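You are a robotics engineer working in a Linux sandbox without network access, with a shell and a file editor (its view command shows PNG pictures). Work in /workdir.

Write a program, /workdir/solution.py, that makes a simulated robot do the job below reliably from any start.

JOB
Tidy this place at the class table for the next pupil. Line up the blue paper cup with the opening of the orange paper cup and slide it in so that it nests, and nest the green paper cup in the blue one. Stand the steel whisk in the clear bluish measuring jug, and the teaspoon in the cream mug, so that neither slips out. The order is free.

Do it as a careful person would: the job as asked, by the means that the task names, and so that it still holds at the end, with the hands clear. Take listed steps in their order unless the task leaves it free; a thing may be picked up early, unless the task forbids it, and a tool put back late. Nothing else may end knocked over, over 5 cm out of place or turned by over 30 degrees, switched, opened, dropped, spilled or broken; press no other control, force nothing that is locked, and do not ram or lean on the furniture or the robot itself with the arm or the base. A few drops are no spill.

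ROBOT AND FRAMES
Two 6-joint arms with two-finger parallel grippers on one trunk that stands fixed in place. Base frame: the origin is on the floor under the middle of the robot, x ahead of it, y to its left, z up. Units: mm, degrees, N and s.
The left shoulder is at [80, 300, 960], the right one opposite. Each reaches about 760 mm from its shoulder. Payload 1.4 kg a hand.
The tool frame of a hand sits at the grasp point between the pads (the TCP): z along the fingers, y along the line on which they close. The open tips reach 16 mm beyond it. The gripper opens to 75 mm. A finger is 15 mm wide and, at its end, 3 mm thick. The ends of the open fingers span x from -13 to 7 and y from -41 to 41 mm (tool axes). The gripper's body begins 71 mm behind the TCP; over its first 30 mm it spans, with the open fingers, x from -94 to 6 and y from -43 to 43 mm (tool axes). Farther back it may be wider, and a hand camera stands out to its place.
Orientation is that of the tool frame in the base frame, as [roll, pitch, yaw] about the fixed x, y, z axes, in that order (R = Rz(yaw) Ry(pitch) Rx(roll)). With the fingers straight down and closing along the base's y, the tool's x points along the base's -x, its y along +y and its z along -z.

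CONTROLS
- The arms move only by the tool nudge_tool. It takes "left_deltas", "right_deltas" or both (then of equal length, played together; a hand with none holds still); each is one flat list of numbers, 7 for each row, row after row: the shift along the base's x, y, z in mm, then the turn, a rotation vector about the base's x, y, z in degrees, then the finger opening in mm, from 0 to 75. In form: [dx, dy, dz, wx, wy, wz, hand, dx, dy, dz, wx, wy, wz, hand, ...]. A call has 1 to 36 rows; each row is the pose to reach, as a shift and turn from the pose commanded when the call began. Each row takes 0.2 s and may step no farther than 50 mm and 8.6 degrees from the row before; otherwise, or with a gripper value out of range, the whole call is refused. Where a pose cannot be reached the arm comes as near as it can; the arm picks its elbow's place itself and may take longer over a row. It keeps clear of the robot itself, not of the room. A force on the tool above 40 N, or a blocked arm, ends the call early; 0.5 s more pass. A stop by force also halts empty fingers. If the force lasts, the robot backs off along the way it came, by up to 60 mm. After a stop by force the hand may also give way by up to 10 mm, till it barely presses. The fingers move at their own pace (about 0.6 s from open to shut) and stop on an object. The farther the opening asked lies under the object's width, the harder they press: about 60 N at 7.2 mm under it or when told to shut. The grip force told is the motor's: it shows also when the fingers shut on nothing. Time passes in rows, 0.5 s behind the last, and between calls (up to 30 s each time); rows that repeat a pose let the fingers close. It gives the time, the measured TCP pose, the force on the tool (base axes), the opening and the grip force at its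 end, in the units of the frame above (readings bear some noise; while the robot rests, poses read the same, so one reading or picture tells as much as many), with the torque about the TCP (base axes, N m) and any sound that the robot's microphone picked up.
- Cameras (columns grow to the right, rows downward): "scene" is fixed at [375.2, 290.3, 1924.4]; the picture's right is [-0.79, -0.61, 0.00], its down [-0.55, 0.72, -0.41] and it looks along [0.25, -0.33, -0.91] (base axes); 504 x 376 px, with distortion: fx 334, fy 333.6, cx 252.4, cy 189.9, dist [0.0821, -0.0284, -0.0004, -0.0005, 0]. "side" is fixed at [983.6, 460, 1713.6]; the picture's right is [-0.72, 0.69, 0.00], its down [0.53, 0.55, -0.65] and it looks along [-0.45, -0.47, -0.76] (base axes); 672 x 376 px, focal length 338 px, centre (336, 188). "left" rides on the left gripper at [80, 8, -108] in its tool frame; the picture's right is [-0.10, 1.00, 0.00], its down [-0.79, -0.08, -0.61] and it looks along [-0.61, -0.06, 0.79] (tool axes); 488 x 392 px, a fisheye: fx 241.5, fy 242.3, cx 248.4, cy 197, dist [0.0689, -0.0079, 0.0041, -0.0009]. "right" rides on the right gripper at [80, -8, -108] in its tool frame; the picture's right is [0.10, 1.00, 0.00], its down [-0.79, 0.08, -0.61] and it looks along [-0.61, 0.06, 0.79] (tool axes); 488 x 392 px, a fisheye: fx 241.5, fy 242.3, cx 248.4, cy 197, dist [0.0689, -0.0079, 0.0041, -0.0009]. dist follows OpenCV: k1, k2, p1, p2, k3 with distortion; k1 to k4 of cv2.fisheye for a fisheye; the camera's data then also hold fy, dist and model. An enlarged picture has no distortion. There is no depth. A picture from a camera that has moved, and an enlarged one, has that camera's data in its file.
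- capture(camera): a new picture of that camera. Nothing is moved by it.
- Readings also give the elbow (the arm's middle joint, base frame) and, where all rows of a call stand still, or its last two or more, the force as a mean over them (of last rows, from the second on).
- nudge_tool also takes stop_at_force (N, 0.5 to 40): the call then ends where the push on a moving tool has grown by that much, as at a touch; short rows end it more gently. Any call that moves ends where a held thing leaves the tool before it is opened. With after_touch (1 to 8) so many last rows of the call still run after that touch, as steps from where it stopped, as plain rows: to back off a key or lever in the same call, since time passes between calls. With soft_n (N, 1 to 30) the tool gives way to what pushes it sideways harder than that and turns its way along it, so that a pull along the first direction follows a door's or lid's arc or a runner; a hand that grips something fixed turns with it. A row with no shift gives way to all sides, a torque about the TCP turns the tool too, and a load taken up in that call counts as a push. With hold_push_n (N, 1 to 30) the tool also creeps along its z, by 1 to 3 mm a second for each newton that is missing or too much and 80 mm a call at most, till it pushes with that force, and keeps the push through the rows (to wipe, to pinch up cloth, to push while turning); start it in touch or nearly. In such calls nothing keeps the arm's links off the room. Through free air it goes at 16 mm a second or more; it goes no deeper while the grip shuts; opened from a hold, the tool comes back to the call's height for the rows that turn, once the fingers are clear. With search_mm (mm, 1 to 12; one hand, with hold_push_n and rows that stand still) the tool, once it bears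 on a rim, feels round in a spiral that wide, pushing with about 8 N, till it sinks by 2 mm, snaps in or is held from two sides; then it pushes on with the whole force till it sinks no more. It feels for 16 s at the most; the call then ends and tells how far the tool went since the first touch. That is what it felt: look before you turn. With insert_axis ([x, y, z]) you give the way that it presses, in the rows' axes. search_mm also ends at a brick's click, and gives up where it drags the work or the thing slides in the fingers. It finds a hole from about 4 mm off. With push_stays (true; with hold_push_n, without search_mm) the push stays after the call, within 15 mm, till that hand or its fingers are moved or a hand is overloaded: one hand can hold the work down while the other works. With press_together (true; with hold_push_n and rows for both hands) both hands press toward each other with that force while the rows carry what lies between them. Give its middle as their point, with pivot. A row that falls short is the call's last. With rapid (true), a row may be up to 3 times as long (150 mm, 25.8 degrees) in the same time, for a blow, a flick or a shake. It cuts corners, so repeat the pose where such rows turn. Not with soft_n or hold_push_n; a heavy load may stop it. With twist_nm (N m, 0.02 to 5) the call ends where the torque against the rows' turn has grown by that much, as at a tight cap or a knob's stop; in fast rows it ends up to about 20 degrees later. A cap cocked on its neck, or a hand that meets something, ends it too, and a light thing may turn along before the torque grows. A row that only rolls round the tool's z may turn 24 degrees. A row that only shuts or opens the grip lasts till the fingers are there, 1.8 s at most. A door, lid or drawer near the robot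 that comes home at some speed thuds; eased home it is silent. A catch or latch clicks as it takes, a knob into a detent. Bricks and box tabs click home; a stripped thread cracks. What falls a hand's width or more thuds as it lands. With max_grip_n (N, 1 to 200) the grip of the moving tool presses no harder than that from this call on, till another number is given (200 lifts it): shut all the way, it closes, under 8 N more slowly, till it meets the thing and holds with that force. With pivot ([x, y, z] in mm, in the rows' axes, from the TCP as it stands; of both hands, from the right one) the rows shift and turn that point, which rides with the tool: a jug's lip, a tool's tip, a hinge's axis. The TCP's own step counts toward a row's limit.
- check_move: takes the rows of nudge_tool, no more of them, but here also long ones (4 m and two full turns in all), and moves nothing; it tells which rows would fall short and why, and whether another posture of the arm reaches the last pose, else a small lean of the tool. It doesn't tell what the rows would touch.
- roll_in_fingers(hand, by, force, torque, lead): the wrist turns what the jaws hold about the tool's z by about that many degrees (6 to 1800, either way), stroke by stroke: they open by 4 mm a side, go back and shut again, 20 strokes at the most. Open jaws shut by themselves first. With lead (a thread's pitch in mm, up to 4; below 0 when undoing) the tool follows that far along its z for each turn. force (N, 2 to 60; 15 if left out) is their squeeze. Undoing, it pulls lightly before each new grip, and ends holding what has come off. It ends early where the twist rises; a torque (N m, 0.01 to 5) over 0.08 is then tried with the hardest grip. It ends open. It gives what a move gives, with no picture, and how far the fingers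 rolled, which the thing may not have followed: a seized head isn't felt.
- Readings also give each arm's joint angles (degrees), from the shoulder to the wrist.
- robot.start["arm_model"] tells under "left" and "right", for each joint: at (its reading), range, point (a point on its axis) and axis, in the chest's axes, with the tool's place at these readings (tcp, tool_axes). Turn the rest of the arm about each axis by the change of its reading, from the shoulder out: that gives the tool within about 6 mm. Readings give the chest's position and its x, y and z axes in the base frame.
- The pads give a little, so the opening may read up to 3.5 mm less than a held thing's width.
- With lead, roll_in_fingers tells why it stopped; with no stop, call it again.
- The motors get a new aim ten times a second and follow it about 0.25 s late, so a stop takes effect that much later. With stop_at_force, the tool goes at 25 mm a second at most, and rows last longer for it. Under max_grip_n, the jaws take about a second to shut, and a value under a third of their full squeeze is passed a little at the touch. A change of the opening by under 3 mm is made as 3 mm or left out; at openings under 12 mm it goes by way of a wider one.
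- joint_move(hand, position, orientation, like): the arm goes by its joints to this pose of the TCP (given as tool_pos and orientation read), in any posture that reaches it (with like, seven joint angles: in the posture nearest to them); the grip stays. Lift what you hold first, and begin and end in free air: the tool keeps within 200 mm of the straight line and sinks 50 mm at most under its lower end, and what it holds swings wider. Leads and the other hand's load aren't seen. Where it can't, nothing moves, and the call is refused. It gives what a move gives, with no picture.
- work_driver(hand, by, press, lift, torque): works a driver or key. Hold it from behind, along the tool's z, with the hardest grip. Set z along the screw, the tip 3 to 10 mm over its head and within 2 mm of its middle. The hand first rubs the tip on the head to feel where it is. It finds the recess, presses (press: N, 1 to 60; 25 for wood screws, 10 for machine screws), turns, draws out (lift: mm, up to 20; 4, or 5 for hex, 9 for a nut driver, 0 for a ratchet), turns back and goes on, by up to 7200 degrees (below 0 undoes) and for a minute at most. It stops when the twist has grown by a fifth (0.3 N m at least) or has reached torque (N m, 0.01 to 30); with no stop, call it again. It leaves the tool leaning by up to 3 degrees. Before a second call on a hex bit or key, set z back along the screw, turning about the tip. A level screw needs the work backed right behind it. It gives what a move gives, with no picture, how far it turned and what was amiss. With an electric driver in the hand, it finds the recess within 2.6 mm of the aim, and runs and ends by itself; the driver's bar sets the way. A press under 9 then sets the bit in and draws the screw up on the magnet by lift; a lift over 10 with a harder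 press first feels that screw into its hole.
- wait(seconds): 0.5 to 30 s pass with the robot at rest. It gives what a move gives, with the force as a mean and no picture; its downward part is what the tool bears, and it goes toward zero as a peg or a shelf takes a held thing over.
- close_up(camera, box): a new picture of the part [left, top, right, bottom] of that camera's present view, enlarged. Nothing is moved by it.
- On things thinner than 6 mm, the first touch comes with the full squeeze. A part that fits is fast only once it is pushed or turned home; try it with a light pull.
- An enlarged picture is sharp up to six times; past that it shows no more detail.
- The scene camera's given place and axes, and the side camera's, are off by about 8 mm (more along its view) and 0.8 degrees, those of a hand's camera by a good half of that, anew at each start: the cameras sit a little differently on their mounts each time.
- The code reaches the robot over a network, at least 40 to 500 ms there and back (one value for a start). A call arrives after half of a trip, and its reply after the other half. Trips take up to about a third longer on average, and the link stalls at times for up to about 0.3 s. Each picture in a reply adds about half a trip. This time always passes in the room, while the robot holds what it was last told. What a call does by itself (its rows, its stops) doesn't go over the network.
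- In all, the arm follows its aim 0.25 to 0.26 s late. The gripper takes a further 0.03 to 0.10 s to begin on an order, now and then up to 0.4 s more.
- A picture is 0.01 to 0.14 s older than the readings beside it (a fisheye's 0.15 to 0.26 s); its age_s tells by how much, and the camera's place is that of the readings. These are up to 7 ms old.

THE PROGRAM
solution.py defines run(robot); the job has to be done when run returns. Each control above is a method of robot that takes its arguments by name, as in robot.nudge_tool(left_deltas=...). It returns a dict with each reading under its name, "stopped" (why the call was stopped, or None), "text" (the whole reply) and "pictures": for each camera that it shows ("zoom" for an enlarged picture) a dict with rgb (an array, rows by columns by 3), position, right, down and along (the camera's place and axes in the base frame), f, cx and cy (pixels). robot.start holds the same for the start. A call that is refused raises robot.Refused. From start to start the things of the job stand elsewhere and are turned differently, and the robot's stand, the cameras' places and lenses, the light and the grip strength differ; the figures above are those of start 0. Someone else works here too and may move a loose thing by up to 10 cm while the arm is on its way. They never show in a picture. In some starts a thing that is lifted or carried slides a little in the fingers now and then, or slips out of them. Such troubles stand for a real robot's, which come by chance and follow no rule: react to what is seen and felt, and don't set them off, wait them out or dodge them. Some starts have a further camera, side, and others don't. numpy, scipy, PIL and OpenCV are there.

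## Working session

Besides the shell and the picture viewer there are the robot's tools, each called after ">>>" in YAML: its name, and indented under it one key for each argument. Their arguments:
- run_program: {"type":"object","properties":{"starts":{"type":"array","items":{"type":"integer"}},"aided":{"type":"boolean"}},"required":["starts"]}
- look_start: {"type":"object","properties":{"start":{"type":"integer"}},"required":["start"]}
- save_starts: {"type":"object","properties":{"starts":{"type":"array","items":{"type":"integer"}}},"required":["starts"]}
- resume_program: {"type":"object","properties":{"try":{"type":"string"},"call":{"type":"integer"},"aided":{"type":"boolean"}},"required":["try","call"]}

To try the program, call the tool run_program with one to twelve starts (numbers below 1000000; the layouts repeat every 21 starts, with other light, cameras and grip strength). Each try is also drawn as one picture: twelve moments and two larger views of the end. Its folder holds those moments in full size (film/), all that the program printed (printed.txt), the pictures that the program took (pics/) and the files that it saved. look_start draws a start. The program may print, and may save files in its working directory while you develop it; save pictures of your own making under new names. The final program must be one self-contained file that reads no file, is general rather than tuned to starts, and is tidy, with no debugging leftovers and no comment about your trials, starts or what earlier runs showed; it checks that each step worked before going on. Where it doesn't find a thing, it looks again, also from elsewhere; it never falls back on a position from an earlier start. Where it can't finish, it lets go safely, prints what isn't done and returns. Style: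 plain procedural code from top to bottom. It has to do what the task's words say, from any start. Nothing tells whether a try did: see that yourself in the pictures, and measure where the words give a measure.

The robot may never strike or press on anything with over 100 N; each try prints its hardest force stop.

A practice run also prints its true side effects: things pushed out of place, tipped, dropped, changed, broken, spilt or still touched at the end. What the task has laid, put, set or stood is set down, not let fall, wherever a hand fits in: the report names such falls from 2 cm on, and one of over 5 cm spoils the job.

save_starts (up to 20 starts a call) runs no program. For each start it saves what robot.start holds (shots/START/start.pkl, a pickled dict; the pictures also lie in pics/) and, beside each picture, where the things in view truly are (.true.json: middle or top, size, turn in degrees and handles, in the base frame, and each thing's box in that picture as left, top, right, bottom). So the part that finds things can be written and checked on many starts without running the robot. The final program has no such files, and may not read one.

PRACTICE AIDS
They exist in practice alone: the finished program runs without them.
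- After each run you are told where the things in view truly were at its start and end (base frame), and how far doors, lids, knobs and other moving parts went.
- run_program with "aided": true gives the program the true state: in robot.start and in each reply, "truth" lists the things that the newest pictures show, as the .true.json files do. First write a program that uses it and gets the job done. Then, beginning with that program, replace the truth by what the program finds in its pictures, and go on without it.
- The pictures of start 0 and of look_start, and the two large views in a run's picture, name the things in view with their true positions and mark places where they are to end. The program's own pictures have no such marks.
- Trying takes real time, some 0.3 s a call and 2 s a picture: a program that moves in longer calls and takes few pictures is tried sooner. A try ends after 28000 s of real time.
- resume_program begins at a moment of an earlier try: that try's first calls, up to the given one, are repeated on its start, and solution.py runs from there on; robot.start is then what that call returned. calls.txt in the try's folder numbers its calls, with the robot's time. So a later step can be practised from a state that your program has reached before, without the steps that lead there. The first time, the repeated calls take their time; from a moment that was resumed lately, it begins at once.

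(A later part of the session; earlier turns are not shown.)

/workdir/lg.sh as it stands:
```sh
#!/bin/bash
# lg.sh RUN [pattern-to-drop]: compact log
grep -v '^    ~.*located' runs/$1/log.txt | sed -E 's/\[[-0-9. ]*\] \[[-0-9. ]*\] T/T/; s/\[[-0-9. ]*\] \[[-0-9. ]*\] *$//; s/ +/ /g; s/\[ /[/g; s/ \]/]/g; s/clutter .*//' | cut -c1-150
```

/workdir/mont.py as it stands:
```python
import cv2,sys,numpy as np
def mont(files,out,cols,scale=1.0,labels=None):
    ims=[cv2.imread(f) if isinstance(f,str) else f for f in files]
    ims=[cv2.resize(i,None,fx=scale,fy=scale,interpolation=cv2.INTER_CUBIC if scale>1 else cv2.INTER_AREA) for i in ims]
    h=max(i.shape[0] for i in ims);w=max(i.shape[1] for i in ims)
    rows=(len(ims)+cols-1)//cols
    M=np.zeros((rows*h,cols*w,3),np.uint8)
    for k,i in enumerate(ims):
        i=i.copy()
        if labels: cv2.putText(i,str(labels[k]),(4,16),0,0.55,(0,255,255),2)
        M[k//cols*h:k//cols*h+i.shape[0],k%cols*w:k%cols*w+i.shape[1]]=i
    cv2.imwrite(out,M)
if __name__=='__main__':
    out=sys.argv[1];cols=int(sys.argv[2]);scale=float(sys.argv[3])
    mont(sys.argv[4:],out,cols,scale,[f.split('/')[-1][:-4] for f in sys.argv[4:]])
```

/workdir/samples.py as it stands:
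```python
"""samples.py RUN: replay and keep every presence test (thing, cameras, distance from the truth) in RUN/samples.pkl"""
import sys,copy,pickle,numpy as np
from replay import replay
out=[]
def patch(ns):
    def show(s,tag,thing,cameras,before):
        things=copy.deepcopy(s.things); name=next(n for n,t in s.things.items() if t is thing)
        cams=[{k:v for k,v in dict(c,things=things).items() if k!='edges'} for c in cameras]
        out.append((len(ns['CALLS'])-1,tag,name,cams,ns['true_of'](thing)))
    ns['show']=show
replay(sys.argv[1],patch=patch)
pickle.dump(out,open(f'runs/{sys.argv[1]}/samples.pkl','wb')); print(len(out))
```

```bash
cd /workdir; python mont.py v/a.jpg 1 1 runs/021_start23/look01_located.jpg runs/021_start40/look42_located.jpg runs/021_start40/look44_located.jpg; grep -h '^ \[\(1\|2\)\]' runs/021_start23/log.txt | cut -c1-200;  grep -h '^ \[4[1-4]\]' runs/021_start40/log.txt | cut -c1-200
```

```text
 [1] c66 located cup mv [-0.3 -0.4  0. ] 0.0d L0.66 [ 1.4  1.4 -0.1  0.3  0.2  0.2  0.5] [1.5 1.5 1.5 1.5] T[-2  3  0] z902 t0/0
 [2] c83 located cup mv [-0.1 -0.4  0. ] 0.0d L0.71 [ 1.5  1.4 -0.   0.3  0.3  0.3  0.8] [1.5 1.5 1.5 1.5] T[-2  3  0] z902 t0/0
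 [41] c363 held cup mv [ 8.6 -0.8  5. ] 7.4d L0.99 [1.2 1.2 1.  0.2 1.1 1. ] [1.5 1.4] T[ 1 -1 -3] z1053 t1/7
 [42] c363 located cup mv [ 2.5 -0.8  0. ] 0.0d L0.98 [1.] [1.1 1.5 0.5] T[ 3 -1  0] z935 t0/0
 [43] c369 held cup mv [ 0.  -3.6  2.5] 3.0d L1.16 [0.8 1.  1.1 1.1] [1.3 1.5 1.5] T[ 0  3 -3] z984 t6/4
 [44] c369 located cup mv [-9.5  0.1  0. ] 0.0d L0.76 [0.9 0.9 1.5 0.6 0.3 1.1] [1.2 0.4] T[14 -6 -2] z934 t1/0
```

View /workdir/v/a.jpg

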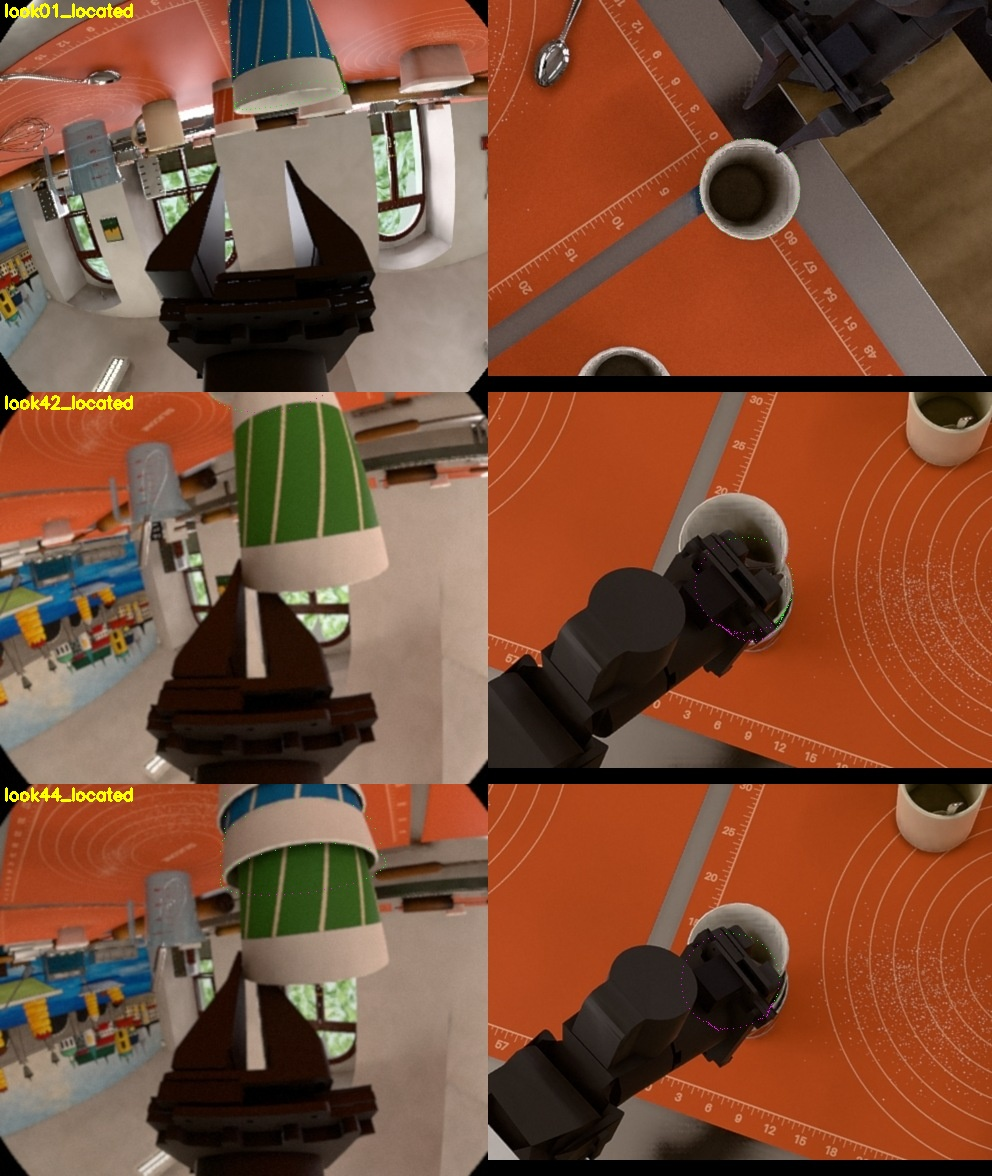

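```bash
cd /workdir; export OMP_NUM_THREADS=1; cat > cuptl.py <<'EOF'
"""timeline of the cups near the orange one"""
import pickle,numpy as np,sys
for run in sys.argv[1:]:
    C=pickle.load(open(f'runs/{run}/calls.pkl','rb')); T=C[0][2].get('truth')
    o=np.array([t for t in T if t['name']=='paper cup'][1]['centre']); o0=o.copy(); tm=0; out=[]; last=None
    for i,(n,kw,r) in enumerate(C):
        tm=r.get('time_s',tm)
        c=sorted([t for t in r.get('truth') or [] if t['name']=='paper cup' and np.hypot(*(t['centre']-o)[:2])<40],key=lambda t:t['centre'][2])
        if c and c[0]['centre'][2]<915:
            o=np.array(c[0]['centre']); key=(len(c),*np.round((o-o0)[:2]/3),round(c[-1]['centre'][2]/10))
            if key!=last and len(c)>1: out.append(f"c{i} {tm:.0f}s ({(o-o0)[0]:.0f},{(o-o0)[1]:.0f}) "+'/'.join(f"{t['centre'][2]:.0f}t{t['tilt']}" for t in c))
            last=key
    print(run,' | '.join(out))
EOF
python cuptl.py 021_start{36,12,24,16,40}; for r in 36 24 16; do ./lg.sh 021_start$r | grep -A30 "'whisk', 'jug'" | grep 'held cup\|way\|lowered\|BACK\|inside cup' | cut -c1-90 | tail -7; done
```

```text
021_start36 c74 132s (0,0) 902t0/1065t12 | c75 134s (0,0) 902t0/1023t6 | c81 141s (2,-1) 903t1/940t1 | c85 144s (1,-1) 902t1/939t1 | c86 146s (2,-1) 902t0/939t0 | c87 148s (3,-2) 902t0/939t0 | c205 311s (2,-2) 902t0/939t0/1104t16 | c206 313s (2,-2) 902t0/939t0/1057t10 | c212 320s (3,-1) 902t1/939t1/995t5 | c216 325s (3,-1) 902t0/939t0/1065t11 | c217 327s (3,-1) 902t0/939t0/1097t15 | c218 331s (3,-1) 902t0/939t0 | c229 342s (3,-1) 902t0/939t0/1146t25 | c231 345s (3,-1) 902t0/939t0/1054t13 | c235 348s (3,-1) 902t0/939t0/1058t14 | c237 352s (4,1) 902t1/939t2/992t8 | c241 356s (2,3) 902t1/939t1/993t8 | c242 357s (2,7) 902t0/939t0/973t1 | c243 359s (2,14) 902t0/939t0/973t0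 | c244 360s (2,19) 902t0/939t0/973t1 | c245 360s (2,21) 902t0/939t0/973t1 | c246 360s (1,22) 902t0/939t0/973t1 | c247 365s (-1,30) 900t0/938t0/971t1
021_start12 c74 135s (0,0) 902t0/1020t1 | c95 161s (0,0) 902t0/1020t13 | c131 213s (0,0) 902t0/1007t10 | c141 224s (0,0) 902t0/1011t6 | c143 228s (12,-6) 904t6/938t8 | c322 532s (12,-5) 902t0/936t1/1092t11 | c323 534s (12,-5) 902t0/936t1/1050t5 | c327 538s (12,-5) 902t0/936t1 | c342 555s (12,-5) 902t0/936t1/1104t23 | c343 556s (12,-5) 902t0/936t1/1059t17 | c349 564s (12,-4) 902t1/936t2/984t4 | c354 569s (13,-5) 902t0/935t1/969t2 | c356 572s (11,-8) 902t0/935t1/969t2
021_start24 c73 138s (0,0) 902t0/1021t0 | c79 145s (0,1) 901t0/946t1 | c83 149s (-2,3) 902t1/942t1 | c230 372s (-2,3) 902t0/939t0/1139t9 | c231 374s (-2,3) 902t0/939t0/1045t3 | c233 375s (-2,3) 902t0/939t0/1046t3 | c238 383s (-2,3) 902t0/939t0/981t0 | c243 389s (-7,1) 902t0/939t0/973t0 | c244 390s (-13,1) 902t0/939t0/973t0 | c245 392s (-18,1) 902t0/939t0/973t0 | c247 392s (-21,1) 902t0/939t0/973t0 | c248 397s (-23,2) 900t0/937t0/971t0
021_start16 c81 151s (0,0) 902t0/1020t2 | c87 160s (1,4) 902t0/943t1 | c92 166s (1,5) 901t0/937t0 | c180 325s (-9,6) 904t6/940t6 | c181 327s (-8,0) 902t0/937t0 | c257 440s (-8,0) 902t0/937t0/1088t5 | c258 441s (-8,0) 902t0/937t0/1054t0 | c264 449s (14,-10) 902t2/937t2/996t12 | c265 450s (13,-10) 902t2/937t2/997t12 | c268 454s (15,-11) 902t0/936t0/1052t10 | c269 456s (15,-11) 902t0/936t0/1089t15 | c270 460s (15,-11) 902t0/936t0 | c284 474s (15,-11) 902t0/936t0/1089t22 | c285 476s (15,-11) 902t0/936t0/1047t15 | c289 480s (15,-11) 902t0/936t0/1057t15 | c290 482s (15,-11) 902t0/936t0/1066t16 | c291 483s (15,-11) 902t0/936t0/1052t14 | c292 485s (15,-11) 902t0/936t0/1059t12 | c293 487s (12,-11) 903t3/938t3/982t5 | c298 494s (17,-11) 900t0/935t0/971t0
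021_start40 c76 143s (0,0) 902t0/1056t6 | c77 144s (0,0) 902t0/1022t1 | c97 167s (0,0) 902t0/1062t10 | c98 168s (0,0) 902t0/1022t5 | c102 172s (0,0) 902t0/1056t10 | c142 231s (0,0) 902t0/1021t1 | c163 256s (0,0) 902t0/1120t26 | c164 258s (0,0) 902t0/1022t13 | c170 266s (0,0) 902t0/949t0 | c175 271s (-1,-1) 901t0/934t0 | c202 319s (-1,-2) 902t0/935t0 | c360 580s (-1,-2) 902t0/935t0/1053t1 | c366 588s (0,-7) 902t1/934t1/985t6
 way 3.5
 [28] c215 held cup mv [2.3 -0.8 1.6] 2.1d L1.13 T[-5 4 -1] z995 t5/7
 [30] c234 held cup mv [-1.1 0. -0.6] 1.0d L1.01 T[-4 2 0] z1054 t13/14
 way 4.1
 [32] c240 held cup mv [1.4 1.7 1.4] 2.6d L1.14 T[-5 3 -1] z992 t8/11
 lowered [4.8 1.2 58.6]
 [34] c246 inside cup mv [-5.5 10. 3.6] 3.5d L0.76 T[-1 14 0] z973 t1/3
 [28] c228 held cup mv [13.2 -0.3 -0.5] 5.7d L1.04 T[-2 2 2] z917 t3/4
 [29] c234 held cup mv [0.2 -0.2 -0.5] 1.4d L0.86 T[0 3 1] z1046 t3/3
 way 0.1
 [31] c241 held cup mv [-0. -0.7 -0.2] 0.2d L1.22 T[0 3 1] z981 t0/0
 lowered [-3.7 -0.1 44.3]
 [33] c247 inside cup mv [-11.8 -3. 0.7] 3.1d L0.76 T[-11 6 3] z973 t0/3
 way 0.0
 [31] c267 held cup mv [6.4 -3.3 -1.5] 8.5d L1.21 T[7 4 2] z997 t12/11
 [33] c288 held cup mv [11.1 -5.8 -5.7] 10.5d L1.13 T[6 4 0] z1047 t15/15
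 way 4.1
 [35] c296 held cup mv [-0.1 1.1 -4.4] 2.8d L1.21 T[4 1 -1] z982 t5/6
 lowered [2.1 -1.3 48.1]
 [37] c302 inside cup mv [6.6 1.3 7.9] 0.6d L1.14 T[5 0 -4] z973 t0/1
```

```bash
cd /workdir; export OMP_NUM_THREADS=1; (python samples.py 021_start40 | tail -1; python samples.py 021_start36 | tail -1) & (python samples.py 021_start23 | tail -1; python samples.py 021_start24 | tail -1); wait
```

```text
136
198
65
81
```

```bash
cd /workdir; cat > walk.py <<'EOF'
import pickle,numpy as np,sys
for run in sys.argv[1:]:
    C=pickle.load(open(f'runs/{run}/calls.pkl','rb')); T=C[0][2].get('truth')
    o=np.array([t for t in T if t['name']=='paper cup'][1]['centre']); tm=0; out=[]; t0=None; lt=-9; head=''
    for i,(n,kw,r) in enumerate(C):
        tm=r.get('time_s',tm)
        c=sorted([t for t in r.get('truth') or [] if t['name']=='paper cup' and np.hypot(*(t['centre']-o)[:2])<45],key=lambda t:t['centre'][2])
        if c and c[0]['centre'][2]<915:
            o=np.array(c[0]['centre'])
            if len(c)==3 and c[2]['centre'][2]<976 and r.get('left_grip_width',99)>15:
                if t0 is None: t0,o0=tm,o.copy(); head='yaw '+' '.join(f"{(b['yaw']-a['yaw'])%360:.0f}" for a,b in zip(c,c[1:]))
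                if tm-lt>(2.5 if tm-t0<12 else 45) or i>=len(C)-1: lt=tm; out.append(f"{tm-t0:.0f}s:{np.hypot(*(o-o0)[:2]):.0f}"+(' z'+'/'.join(f"{t['centre'][2]-900:.0f}" for t in c) if [t['centre'][2] for t in c]!=lz else '') if out else '0s z'+'/'.join(f"{t['centre'][2]-900:.0f}" for t in c)); lz=[t['centre'][2] for t in c]
    print(run[4:],head,' | '.join(out))
EOF
python walk.py 017_start{1,5} 020_start{4,8,9,12,19} 021_start{36,12,24,16}; python - <<'EOF'
import pickle
C=pickle.load(open('/workdir/runs/021_start36/calls.pkl','rb'))
for i in (242,246,247,250,255):
    print(i,C[i][0],[ (t['centre'],t['size'],t['yaw']) for t in C[i][2].get('truth') or [] if t['name']=='paper cup'])
EOF
```

```text
start1 yaw 351 15 0s z0/34/71 | 3s:2 z3/37/74 | 6s:2 | 11s:2 | 64s:16 z0/34/71 | 117s:48 z2/35/72 | 165s:50 z2/36/73 | 215s:50 | 261s:50 | 307s:50 | 340s:50
start5 yaw 264 190 0s z2/37/72 | 3s:4 z1/37/72 | 8s:4 | 60s:4 | 75s:4
start4 yaw 36 332 0s z2/36/69 | 3s:1 z2/35/69 | 8s:1 z0/34/68 | 55s:3 z2/36/70 | 100s:8 z2/35/69 | 147s:14 z2/35/70 | 187s:33 z1/35/69
start8 yaw 152 275 0s z1/35/71 | 3s:1 z2/35/72 | 9s:1 | 63s:1 | 111s:2 | 156s:2 z2/36/72 | 202s:2 z2/35/71 | 227s:2 z0/34/70
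start9 yaw 189 111 0s z0/34/68 | 3s:0 | 9s:0 | 64s:9 z2/35/69 | 111s:30 | 158s:47 z0/34/68 | 159s:47
start12 yaw 275 237 0s z0/36/73 | 3s:0 | 8s:0 | 55s:8 z2/38/75 | 100s:14 z0/36/73 | 147s:41 z1/37/74 | 197s:43 z2/38/75 | 244s:43 | 290s:48 z1/37/74 | 335s:49 z2/37/74 | 381s:52 | 426s:52 | 474s:52 | 524s:53 z0/35/72 | 526s:53
start19 yaw 331 170 0s z2/36/74 | 4s:1 z0/34/68 | 6s:1 | 53s:29 z2/36/70 | 100s:11 z2/35/69 | 150s:9 z1/35/69 | 196s:26 | 243s:36 z2/36/70 | 278s:45 z0/34/68
start36 yaw 306 144 0s z2/39/73 | 3s:12 | 8s:23 z0/38/71 | 50s:23
start12 yaw 288 249 0s z2/35/69 | 3s:4 | 8s:3 z0/34/68 | 9s:3
start24 yaw 57 225 0s z2/39/73 | 3s:11 | 8s:16 z0/37/71 | 10s:16
start16 yaw 190 301 0s z0/35/71 | 4s:1 z1/36/72 | 7s:1 z2/36/73 | 12s:1 | 12s:1
242 nudge_tool [([733.0, 155.0, 939.0], [82.0, 78.0, 100.0], -163.0), ([733.0, 155.0, 902.0], [82.0, 78.0, 100.0], -109.0), ([734.0, 156.0, 973.0], [82.0, 78.0, 100.0], -19.0)]
246 close_up [([732.0, 170.0, 939.0], [82.0, 78.0, 100.0], -159.0), ([732.0, 170.0, 902.0], [82.0, 78.0, 100.0], -105.0), ([733.0, 170.0, 973.0], [82.0, 78.0, 100.0], -15.0)]
247 nudge_tool [([730.0, 178.0, 938.0], [82.0, 78.0, 100.0], -157.0), ([730.0, 178.0, 900.0], [82.0, 78.0, 100.0], -103.0), ([730.0, 179.0, 971.0], [82.0, 78.0, 100.0], -13.0)]
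250 close_up [([730.0, 178.0, 938.0], [82.0, 78.0, 100.0], -157.0), ([730.0, 178.0, 900.0], [82.0, 78.0, 100.0], -103.0), ([730.0, 179.0, 971.0], [82.0, 78.0, 100.0], -13.0)]
255 close_up [([730.0, 178.0, 938.0], [82.0, 78.0, 100.0], -157.0), ([730.0, 178.0, 900.0], [82.0, 78.0, 100.0], -103.0), ([730.0, 179.0, 971.0], [82.0, 78.0, 100.0], -13.0)]
```

```bash
cd /workdir; f(){ ./lg.sh $1 | awk '/^PLAN/{p=($2=="cup")} p' | grep -v 'SURVEY\|filled\|err.* w \(40\|39\)' | sed 's/stopped in row/stop/; s/located/loc/; s/ cup / /; s/ mv//' | cut -c1-84; }; f 021_start40 | head -44; echo; f 021_start16 | tail -32
```

```text
PLAN 0.0 right None
 [1] c63 loc [-2.1 -1.6 0.] 0.0d L0.96 T[8 0 0] z901 t2/0
 [2] c67 loc [-1.3 2.7 0.] 0.0d L0.95 T[10 -2 0] z901 t2/0
 c70 t133 err [0.9 1.8 4.2] 0.6 F [2.7 5. 1.] w 3.0 18.9 closed
 [3] c74 held [4.2 3.4 -3.1] 0.9d L1.10 T[7 -2 3] z925 t1/1
 [4] c80 held [-1. 1.6 -0.6] 0.4d L1.05 T[6 -4 3] z1022 t1/0
 BACKED OFF
 [5] c85 loc [3.7 2.4 0.] 0.0d L0.60 T[2 -3 0] z902 t0/0
 [6] c101 held [3.8 1.5 -0.4] 5.0d L0.99 T[6 -3 1] z1021 t5/5
 BACKED OFF
 [7] c106 loc [0.8 -0.1 0.] 0.0d L0.45 T[2 -3 0] z902 t0/0
 c109 t182 err [3.4 4.2 3.7] 1.2 F [1.7 1.5 3.1] w 1.9 13.0 down
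ROUND ('blue cup', 'orange cup') 11 c 115
PLAN 0.0 right None
 [8] c129 loc [-1.3 -0. 0.] 0.0d L1.23 T[7 -2 0] z902 t0/0
 [9] c133 loc [-0.1 -0.2 0.] 0.0d L1.26 T[7 -2 0] z902 t0/0
 c135 t221 err [0.4 -0.7 -2.8] 0.4 F [-0.6 -0.2 1.4] w 5.9 17.8 closed
 [10] c139 held [0.1 -1.5 -1.] 1.2d L1.14 T[7 -2 2] z930 t2/1
 [11] c145 held [-0. -0.3 0.3] 2.1d L0.99 T[7 -4 1] z1021 t1/2
 BACKED OFF
 [12] c150 loc [-1. -1.2 0.] 0.0d L0.33 T[7 0 0] z902 t0/0
 [13] c167 held [5.2 5.7 -0.1] 7.7d L1.02 T[5 -1 2] z1022 t13/13
 [14] c167 loc [-3.3 -2.3 0.] 0.0d L1.21 T[6 0 0] z902 t0/0
 way 1.5
 c170 t266 err [-1.9 1.2 1.1] 0.2 F [3.9 3.8 1.9] w 4.3 15.5 
 [15] c173 held [0.4 -0.3 0.6] 0.7d L1.14 T[6 -1 1] z949 t0/1
 [16] c173 loc [-0. 1.6 0.] 0.0d L1.30 T[6 -2 0] z902 t0/0
 lowered [-0.6 -0.6 46.7]
 [17] c179 inside [-0.9 -1.5 -2.5] 0.4d L1.14 T[6 -1 1] z934 t0/0
 colour 0.92
ROUND ('blue cup', 'orange cup') 10 c 182
PLAN 1.1 left None
 [38] c348 loc [0.1 -0.9 0.] 0.0d L0.90 T[8 1 0] z902 t0/0
 [39] c352 loc [-0.9 -1.1 0.] 0.0d L0.94 T[9 2 0] z902 t0/0
 c354 t570 err [0.6 0.4 0.7] 0.4 F [4.3 -0.1 0.5] w 6.5 14.4 closed
 [40] c358 held [3.4 0.2 -2.8] 1.0d L1.11 T[8 1 4] z929 t1/1
 [41] c363 held [8.6 -0.8 5.] 7.4d L0.99 T[1 -1 -3] z1053 t1/7
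 [42] c363 loc [2.5 -0.8 0.] 0.0d L0.98 T[3 -1 0] z935 t0/0
 way 0.2
 c366 t588 err [4.5 -3.7 4.2] 1.5 F [0.2 0.3 1.8] w 6.5 14.5 
 [43] c369 held [0. -3.6 2.5] 3.0d L1.16 T[0 3 -3] z984 t6/4
 [44] c369 loc [-9.5 0.1 0.] 0.0d L0.76 T[14 -6 -2] z934 t1/0
 c383 t612 err [3.3 -1.2 -1.5] 0.9 F [1.9 -1.9 1.4] w 0.0 33.0 down
ROUND ('green cup', 'blue cup') 11 c 387

 [3] c79 held [2. -1.5 -0.9] 4.1d L1.15 T[4 1 -1] z931 t4/4
 [4] c84 held [2.8 0.5 -1.2] 1.8d L0.98 T[4 2 0] z1020 t2/2
 [5] c84 loc [0.2 0.8 0.] 0.0d L1.40 T[4 1 0] z902 t0/0
 way 0.2
 c87 t160 err [0.5 1. -3.1] 0.5 F [6.1 -3.2 2.3] w 6.1 11.0 
 [6] c90 held [0.3 2.1 -0.5] 0.9d L1.20 T[5 1 0] z943 t1/1
 [7] c90 loc [2.3 2.2 0.] 0.0d L1.31 T[3 3 0] z902 t0/0
 lowered [-2.6 2.1 41.4]
 [8] c96 inside [-0.9 1.9 0.9] 1.5d L1.25 T[3 2 1] z937 t0/1
 colour 0.78
ROUND ('blue cup', 'orange cup') 11 c 98
PLAN 0.0 left None
 [26] c245 loc [0.4 -0.3 0.] 0.0d L1.23 T[3 2 0] z902 t0/0
 [27] c249 loc [0.1 -0.4 0.] 0.0d L1.06 T[3 2 0] z902 t0/0
 c251 t428 err [0.8 0.8 -1.6] 0.2 F [-1.7 -1.1 0.8] w 6.7 23.1 closed
 [28] c255 held [-0.7 0.3 1.5] 1.1d L1.03 T[3 2 -2] z931 t1/1
 [29] c261 held [0. 0.1 -0.] 1.7d L1.12 T[5 3 0] z1053 t0/2
 [30] c261 loc [0.2 -2.1 0.] 0.0d L1.28 T[5 4 2] z937 t0/0
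 way 0.0
 c264 t449 err [4.7 -1.4 16.] 2.6 F [5.8 -1.9 5.7] w 5.2 13.1 
 [31] c267 held [6.4 -3.3 -1.5] 8.5d L1.21 T[7 4 2] z997 t12/11
 [32] c267 loc [6. -9.8 0.] 0.0d L0.51 T[19 4 2] z937 t2/0
 [33] c288 held [11.1 -5.8 -5.7] 10.5d L1.13 T[6 4 0] z1047 t15/15
 [34] c288 loc [6.5 -3.5 0.] 0.0d L1.22 T[6 3 0] z936 t0/0
 way 4.1
 c293 t487 err [-0.8 -0.7 -6.3] 0.6 F [-4.3 1.9 -4.9] w 2.6 12.2 
 [35] c296 held [-0.1 1.1 -4.4] 2.8d L1.21 T[4 1 -1] z982 t5/6
 [36] c296 loc [-3.2 2.2 0.] 0.0d L1.11 T[5 1 2] z938 t3/0
 lowered [2.1 -1.3 48.1]
 [37] c302 inside [6.6 1.3 7.9] 0.6d L1.14 T[5 0 -4] z973 t0/1
 colour 0.50
ROUND ('green cup', 'blue cup') 11 c 304
```

```bash
cd /workdir; python mont.py v/a.jpg 1 1 runs/021_start16/look29_held.jpg runs/021_start16/look31_held.jpg runs/021_start40/look12_located.jpg; grep -h '^ \[\(5\|7\|12\)\]' runs/021_start40/log.txt | cut -c1-200; python - <<'EOF'
import pickle,numpy as np
np.set_printoptions(suppress=True,precision=1,linewidth=200)
C=pickle.load(open('/workdir/runs/021_start16/calls.pkl','rb'))
for i in range(258,266):
    n,kw,r=C[i]
    if 'left_tool_pos' in r: print(i,n,r['time_s'],r['left_tool_pos'],r['left_orientation'],r['left_joint angles'],[(t['centre'],t['tilt']) for t in r.get('truth') or [] if t['name']=='paper cup' and t['centre'][2]>980]); 
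    if kw.get('left_deltas'): print(np.array(kw['left_deltas']).reshape(-1,7)[:,:6].T)
EOF
```

```text
 [5] c85 located cup mv [3.7 2.4 0. ] 0.0d L0.60 [1.2 0.7 0.  0.6 0.6 1.2] [1.1 0.1 0.6 1.2 1.3 0.5 0.6 0.6] T[ 2 -3  0] z902 t0/0
 [7] c106 located cup mv [ 0.8 -0.1  0. ] 0.0d L0.45 [ 1.3  0.6 -0.1  0.   0.3  0.3] [0.8 0.1 0.6 1.1 1.3 0.5 0.6 0.5] T[ 2 -3  0] z902 t0/0
 [12] c150 located cup mv [-1.  -1.2  0. ] 0.0d L0.33 [ 0.4  0.6 -0.1  0.   0.6  0.7] [-0.1  0.1  0.2  1.   1.5] T[7 0 0] z902 t0/0
258 nudge_tool 441.0 [577.6, 67.4, 1106.6] [171.7, 54.4, 144.9] [24.6, 33.3, 0.0, 47.2, 44.8, 89.7, -6.1] [([595.0, 101.0, 1054.0], 0)]
[[  3.9   5.4   5.4]
 [  1.1   0.6   0.6]
 [-27.7 -53.3 -53.3]
 [  1.4   2.9   2.9]
 [  3.4   6.7   6.7]
 [  0.7   0.9   0.9]]
259 wait 442.4 [577.6, 67.4, 1106.4] [171.7, 54.4, 145.0] [24.6, 33.3, 0.0, 47.2, 44.8, 89.7, -6.1] [([595.0, 101.0, 1053.0], 0)]
262 nudge_tool 445.0 [578.8, 65.1, 1104.4] [174.0, 55.2, 147.3] [24.5, 32.6, 0.0, 49.2, 42.8, 89.3, -4.7] [([596.0, 98.0, 1049.0], 1)]
[[-1.  -1. ]
 [-2.1 -2.1]
 [16.5 16.5]
 [-3.  -3. ]
 [-2.3 -2.3]
 [ 0.7  0.7]]
263 nudge_tool 446.4 [577.5, 65.7, 1107.4] [173.8, 55.3, 147.4] [24.6, 32.5, 0.0, 48.6, 43.3, 89.6, -4.6] [([595.0, 99.0, 1052.0], 1)]
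[[-0.7 -0.7]
 [ 1.3  1.3]
 [ 2.5  2.5]
 [ 0.4  0.4]
 [-0.1 -0.1]
 [ 0.4  0.4]]
264 nudge_tool 449.0 [581.8, 63.3, 1051.7] [172.9, 58.2, 146.8] [24.7, 27.0, 0.0, 72.4, 22.2, 89.9, -4.5] [([610.0, 93.0, 996.0], 12)]
[[  1.2   1.2   1.1   1.3   1.1   1.3   1.3   1.    1. ]
 [ -1.1  -1.4  -1.2  -1.5  -1.6  -1.8  -2.   -2.   -2. ]
 [ -9.9 -19.6 -29.4 -39.2 -49.1 -58.9 -67.6 -76.3 -76.3]
 [  0.   -0.1  -0.   -0.   -0.   -0.   -0.   -0.   -0. ]
 [  0.1   0.   -0.1  -0.1  -0.1  -0.1  -0.1  -0.1  -0.1]
 [ -0.3  -0.3  -0.3  -0.3  -0.3  -0.3  -0.3  -0.3  -0.3]]
265 wait 450.4 [581.2, 63.6, 1051.5] [172.9, 58.1, 146.8] [24.7, 26.8, 0.0, 72.6, 22.2, 89.9, -4.5] [([609.0, 93.0, 997.0], 12)]
```

View /workdir/v/a.jpg

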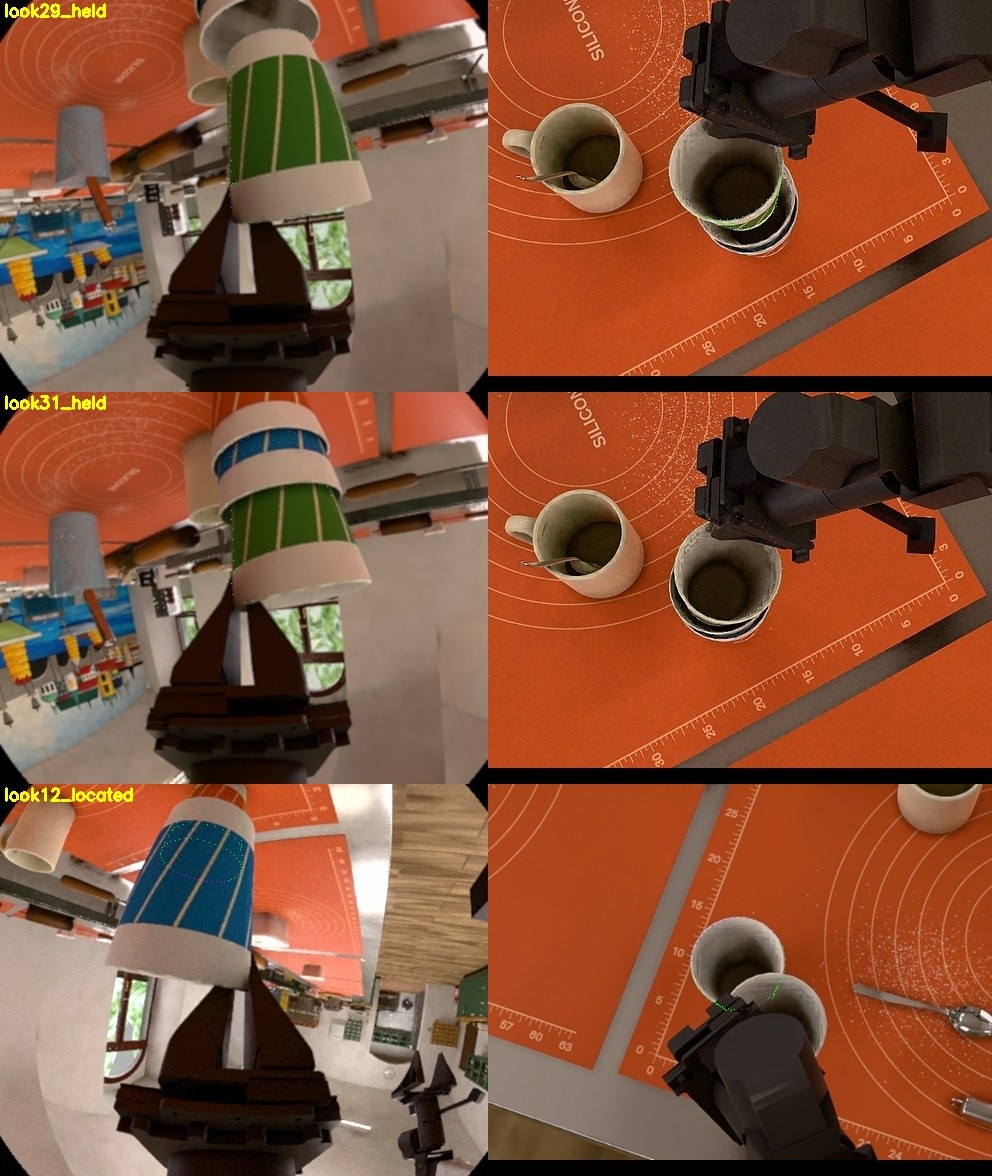

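```bash
cd /workdir; sed -n '262,266p' runs/021_start16/calls.txt | cut -c1-110; cat > solution.py <<'EOF'
import numpy as np
def show(tag,r):
    c=sorted([t for t in r.get('truth') or [] if t['name']=='paper cup'],key=lambda t:t['centre'][2])
    print(tag,r['left_tool_pos'],r['left_orientation'],r['left_grip_width'],[(t['centre'],t['tilt']) for t in c][::2])
def run(robot):
    r=robot.capture(camera='scene'); show('s',robot.wait(seconds=0.5))
    rows=np.array([[1.2,-1.1,-9.9],[1.2,-1.4,-19.6],[1.1,-1.2,-29.4],[1.3,-1.5,-39.2],[1.1,-1.6,-49.1],[1.3,-1.8,-58.9],[1.3,-2,-67.6],[1,-2,-76.3]])
    for i,d in enumerate(np.diff(np.vstack([[0,0,0],rows]),axis=0)):
        show(i,robot.nudge_tool(left_deltas=[*map(float,d),0,0,-0.3*(i==0),0]))
EOF
```

```text
262 445.0 s nudge_tool
263 446.4 s nudge_tool
264 449.0 s nudge_tool
265 450.4 s wait
266 450.8 s capture
```

>>> resume_program:
  try: "021_start16"
  call: 263
  aided: true

```text
start 16: the program ran to its end; ended at 457 s after 10 calls; force stops 0; side effects: cup c is still touched; picture: runs/022_start16/film.png
truly, at the start (base frame, mm): paper cup middle [385.0, 175.0, 901.0], turned 32.0 degrees; paper cup middle [602.0, 99.0, 902.0], turned 176.0 degrees; paper cup middle [690.0, 380.0, 902.0], turned -34.0 degrees; whisk middle [471.0, -265.0, 877.0], turned 72.0 degrees; measuring jug middle [654.0, -353.0, 924.0], turned -56.0 degrees; teaspoon middle [551.0, -35.0, 858.0], turned 171.0 degrees; mug middle [710.0, -29.0, 899.0], turned -40.0 degrees; baking mat middle [655.0, -155.0, 851.0], its own corners [[405.0, 185.0, 851.0], [405.0, -495.0, 851.0], [905.0, -495.0, 851.0], [905.0, 185.0, 851.0]], 100% lying open; lidded tub middle [660.0, 540.0, 884.0], turned -164.0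 degrees; lidded tub lid middle [660.0, 540.0, 916.0], turned -164.0 degrees; baking mat middle [650.0, 553.0, 851.0], its own corners [[400.0, 898.0, 851.0], [400.0, 208.0, 851.0], [900.0, 208.0, 851.0], [900.0, 898.0, 851.0]], 100% lying open
truly, at the end (base frame, mm): paper cup middle [613.0, 90.0, 936.0], turned -13.0 degrees; paper cup middle [614.0, 89.0, 901.0], turned 157.0 degrees; paper cup middle [608.0, 94.0, 995.0], turned -65.0 degrees; whisk middle [636.0, -306.0, 979.0], turned -82.0 degrees; measuring jug middle [653.0, -352.0, 924.0], turned -57.0 degrees; teaspoon middle [724.0, -5.0, 926.0], turned -175.0 degrees; mug middle [712.0, -27.0, 899.0], turned -42.0 degrees; baking mat middle [655.0, -155.0, 851.0], its own corners [[405.0, 185.0, 851.0], [405.0, -494.0, 851.0], [904.0, -495.0, 851.0], [905.0, 185.0, 851.0]], 100% lying open
s [577.7, 65.9, 1107.5] [173.8, 55.3, 147.4] 6.7 [([594.0, 99.0, 902.0], 0), ([595.0, 99.0, 1052.0], 1)]
0 [578.7, 65.0, 1096.9] [173.9, 54.9, 147.5] 6.7 [([594.0, 99.0, 902.0], 0), ([595.0, 98.0, 1042.0], 1)]
1 [578.3, 64.9, 1087.1] [173.9, 54.9, 147.5] 6.1 [([594.0, 99.0, 902.0], 0), ([598.0, 97.0, 1031.0], 4)]
2 [578.2, 65.3, 1078.0] [173.9, 54.9, 147.5] 6.1 [([594.0, 99.0, 901.0], 0), ([598.0, 97.0, 1022.0], 4)]
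3 [578.2, 65.3, 1068.6] [173.9, 55.0, 147.6] 5.2 [([599.0, 97.0, 904.0], 5), ([603.0, 94.0, 1011.0], 9)]
4 [578.0, 64.8, 1063.7] [173.6, 55.6, 147.4] 4.9 [([601.0, 96.0, 904.0], 5), ([604.0, 95.0, 1007.0], 10)]
5 [578.7, 64.5, 1055.7] [173.5, 56.0, 147.3] 4.9 [([607.0, 92.0, 902.0], 1), ([605.0, 94.0, 999.0], 10)]
6 [579.6, 64.1, 1052.3] [173.3, 56.8, 147.1] 4.9 [([611.0, 90.0, 902.0], 1), ([606.0, 94.0, 996.0], 11)]
7 [580.4, 63.6, 1050.4] [172.9, 57.7, 146.9] 4.9 [([614.0, 89.0, 901.0], 2), ([608.0, 94.0, 995.0], 12)]
```

```bash
cd /workdir; cat > solution.py <<'EOF'
import numpy as np
def show(tag,r):
    c=sorted([t for t in r.get('truth') or [] if t['name']=='paper cup'],key=lambda t:t['centre'][2])
    print(tag,r['time_s'],r['left_tool_pos'][2],r['left_grip_width'],r['left_gripper_force'],[(t['centre'],t['tilt']) for t in c][2:])
def run(robot):
    r=robot.capture(camera='scene'); show('s',robot.wait(seconds=0.5))
    for i,d in enumerate([10]*4+[-10]*4+[10]*2+[-10]*3):
        show(i,robot.nudge_tool(left_deltas=[0,0,float(d),0,0,0,0]))
EOF
./lg.sh 021_start16 | awk '/^PLAN/{p=($2!="cup")} p' | grep 'held\|PLAN\|way\|lowered\|LOST\|c1[78]' | cut -c1-100
```

```text
PLAN teaspoon None ('1.3 right', array([432.3, 69.2, 871.7]))
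 [11] c126 held teaspoon mv [-0.6 0.2 -0.4] 1.5d L0.93 T[5 6 0] z885 t3/96
PLAN teaspoon 1.4 left None
 [14] c160 held teaspoon mv [-0.9 -4.6 1.2] 3.1d L0.99 T[6 -1 -2] z883 t17/92
 [15] c168 heldX teaspoon mv [-2.9 0. 2.5] 12.1d L0.61 T[14 5 -4] z1017 t100/21
 way 2.9
 c174 t315 err [0.4 2. -6.5] 0.8 F [3.1 -0.9 0.6] w 1.7 35.3 
 [17] c177 heldX teaspoon mv [12.7 -2.6 -0.2] 26.5d L0.83 T[1 7 -4] z927 t90/8
 [18] c177 located mug mv [2. 1.5 0.] 0.0d L0.99 T[4 5 0] z899 t0/0
 lowered [27.3 -11.5 10.9]
PLAN whisk 0.0 right None
 [21] c209 held whisk mv [0.1 0.1 0.9] 0.1d L1.08 T[7 2 5] z903 t2/94
 [22] c216 held whisk mv [2.3 0.7 2.3] 1.7d L0.92 T[-2 6 -3] z1133 t92/28
 way 0.1
 [24] c225 held whisk mv [0.5 -0.4 0.9] 0.7d L1.00 T[-3 6 -4] z987 t93/26
 lowered [0.6 -22.9 11.3]
```

>>> resume_program:
  try: "021_start16"
  call: 263
  aided: true

```text
start 16: the program ran to its end; ended at 463 s after 15 calls; force stops 0; side effects: cup c is still touched; picture: runs/023_start16/film.png
truly, at the start (base frame, mm): paper cup middle [385.0, 175.0, 901.0], turned 32.0 degrees; paper cup middle [602.0, 99.0, 902.0], turned 176.0 degrees; paper cup middle [690.0, 380.0, 902.0], turned -34.0 degrees; whisk middle [471.0, -265.0, 877.0], turned 72.0 degrees; measuring jug middle [654.0, -353.0, 924.0], turned -56.0 degrees; teaspoon middle [551.0, -35.0, 858.0], turned 171.0 degrees; mug middle [710.0, -29.0, 899.0], turned -40.0 degrees; baking mat middle [655.0, -155.0, 851.0], its own corners [[405.0, 185.0, 851.0], [405.0, -495.0, 851.0], [905.0, -495.0, 851.0], [905.0, 185.0, 851.0]], 100% lying open; lidded tub middle [660.0, 540.0, 884.0], turned -164.0 degrees; lidded tub lid middle [660.0, 540.0, 916.0], turned -164.0 degrees; baking mat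 middle [650.0, 553.0, 851.0], its own corners [[400.0, 898.0, 851.0], [400.0, 208.0, 851.0], [900.0, 208.0, 851.0], [900.0, 898.0, 851.0]], 100% lying open
truly, at the end (base frame, mm): paper cup middle [594.0, 99.0, 937.0], turned -11.0 degrees; paper cup middle [594.0, 99.0, 902.0], turned 157.0 degrees; paper cup middle [593.0, 99.0, 1036.0], turned -61.0 degrees; whisk middle [636.0, -306.0, 979.0], turned -82.0 degrees; measuring jug middle [653.0, -353.0, 924.0], turned -57.0 degrees; teaspoon middle [724.0, -5.0, 926.0], turned -175.0 degrees; mug middle [712.0, -27.0, 899.0], turned -42.0 degrees; baking mat middle [655.0, -155.0, 851.0], its own corners [[405.0, 185.0, 851.0], [405.0, -494.0, 851.0], [904.0, -495.0, 851.0], [905.0, 185.0, 851.0]], 100% lying open
s 448.2 1107.5 6.7 23.3 [([595.0, 99.0, 1052.0], 1)]
0 449.4 1131.6 6.7 22.9 [([594.0, 99.0, 1077.0], 3)]
1 450.5 1139.8 6.7 23.6 [([594.0, 99.0, 1085.0], 3)]
2 451.7 1154.7 6.7 22.8 [([591.0, 100.0, 1085.0], 2)]
3 452.8 1151.7 6.7 23.1 [([589.0, 101.0, 1093.0], 3)]
4 453.9 1122.6 6.7 22.7 [([595.0, 99.0, 1078.0], 2)]
5 455.0 1124.1 6.7 23.0 [([595.0, 98.0, 1070.0], 2)]
6 456.1 1112.4 6.7 22.7 [([593.0, 99.0, 1057.0], 1)]
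7 457.2 1101.8 6.7 23.1 [([594.0, 99.0, 1046.0], 1)]
8 458.2 1123.6 6.7 22.9 [([593.0, 99.0, 1069.0], 3)]
9 459.4 1135.5 6.7 22.7 [([593.0, 99.0, 1081.0], 3)]
10 460.5 1110.2 6.7 22.6 [([593.0, 99.0, 1054.0], 1)]
11 461.6 1102.6 6.7 22.9 [([593.0, 99.0, 1047.0], 1)]
12 462.6 1091.8 6.7 22.4 [([594.0, 99.0, 1036.0], 1)]
```

```bash
cd /workdir && ls && wc -l src/*.py && cat mk.sh lg.sh
```

```text
cal_005_start2.pkl
cal_005_start7.pkl
creep.py
cuptl.py
dev.py
dist.py
fit.py
fit2.py
gauge.pkl
lag.py
lc.py
lg.sh
log.txt
meas.py
mk.sh
mont.py
moves.py
pics
pool.py
r2.py
r2b.py
reg.py
reg_005_start2.pkl
reg_005_start7.pkl
replay.py
runs
samples.py
score.py
score_show.py
shots
solution.py
src
src_bak1
src_bak2
src_bak3
start0
sview.py
t.py
tdiff.py
tin2.py
tin3.py
tin4.py
tinside.py
tools_list.py
tplan.py
track.py
truecam.py
tsearch.py
v
walk.py
  170 src/10_geom.py
  191 src/20_arm.py
  248 src/30_calib.py
  273 src/40_find.py
  303 src/50_plan.py
  369 src/60_tasks.py
   54 src/90_run.py
   39 src/base0.py
   52 src/cam0.py
   73 src/devwrap.py
   26 src/exp1.py
   29 src/exp2.py
   10 src/exp3.py
   12 src/exp4.py
    9 src/exp5.py
   17 src/exp6.py
   22 src/exp7.py
   21 src/exp8.py
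   51 src/kin0.py
 1969 total
#!/bin/bash
# mk.sh expfile : dev build
cd /workdir; cat src/[1-8]0_*.py $1 src/devwrap.py > solution.py
#!/bin/bash
# lg.sh RUN [pattern-to-drop]: compact log
grep -v '^    ~.*located' runs/$1/log.txt | sed -E 's/\[[-0-9. ]*\] \[[-0-9. ]*\] T/T/; s/\[[-0-9. ]*\] \[[-0-9. ]*\] *$//; s/ +/ /g; s/\[ /[/g; s/ \]/]/g; s/clutter .*//' | cut -c1-150
```

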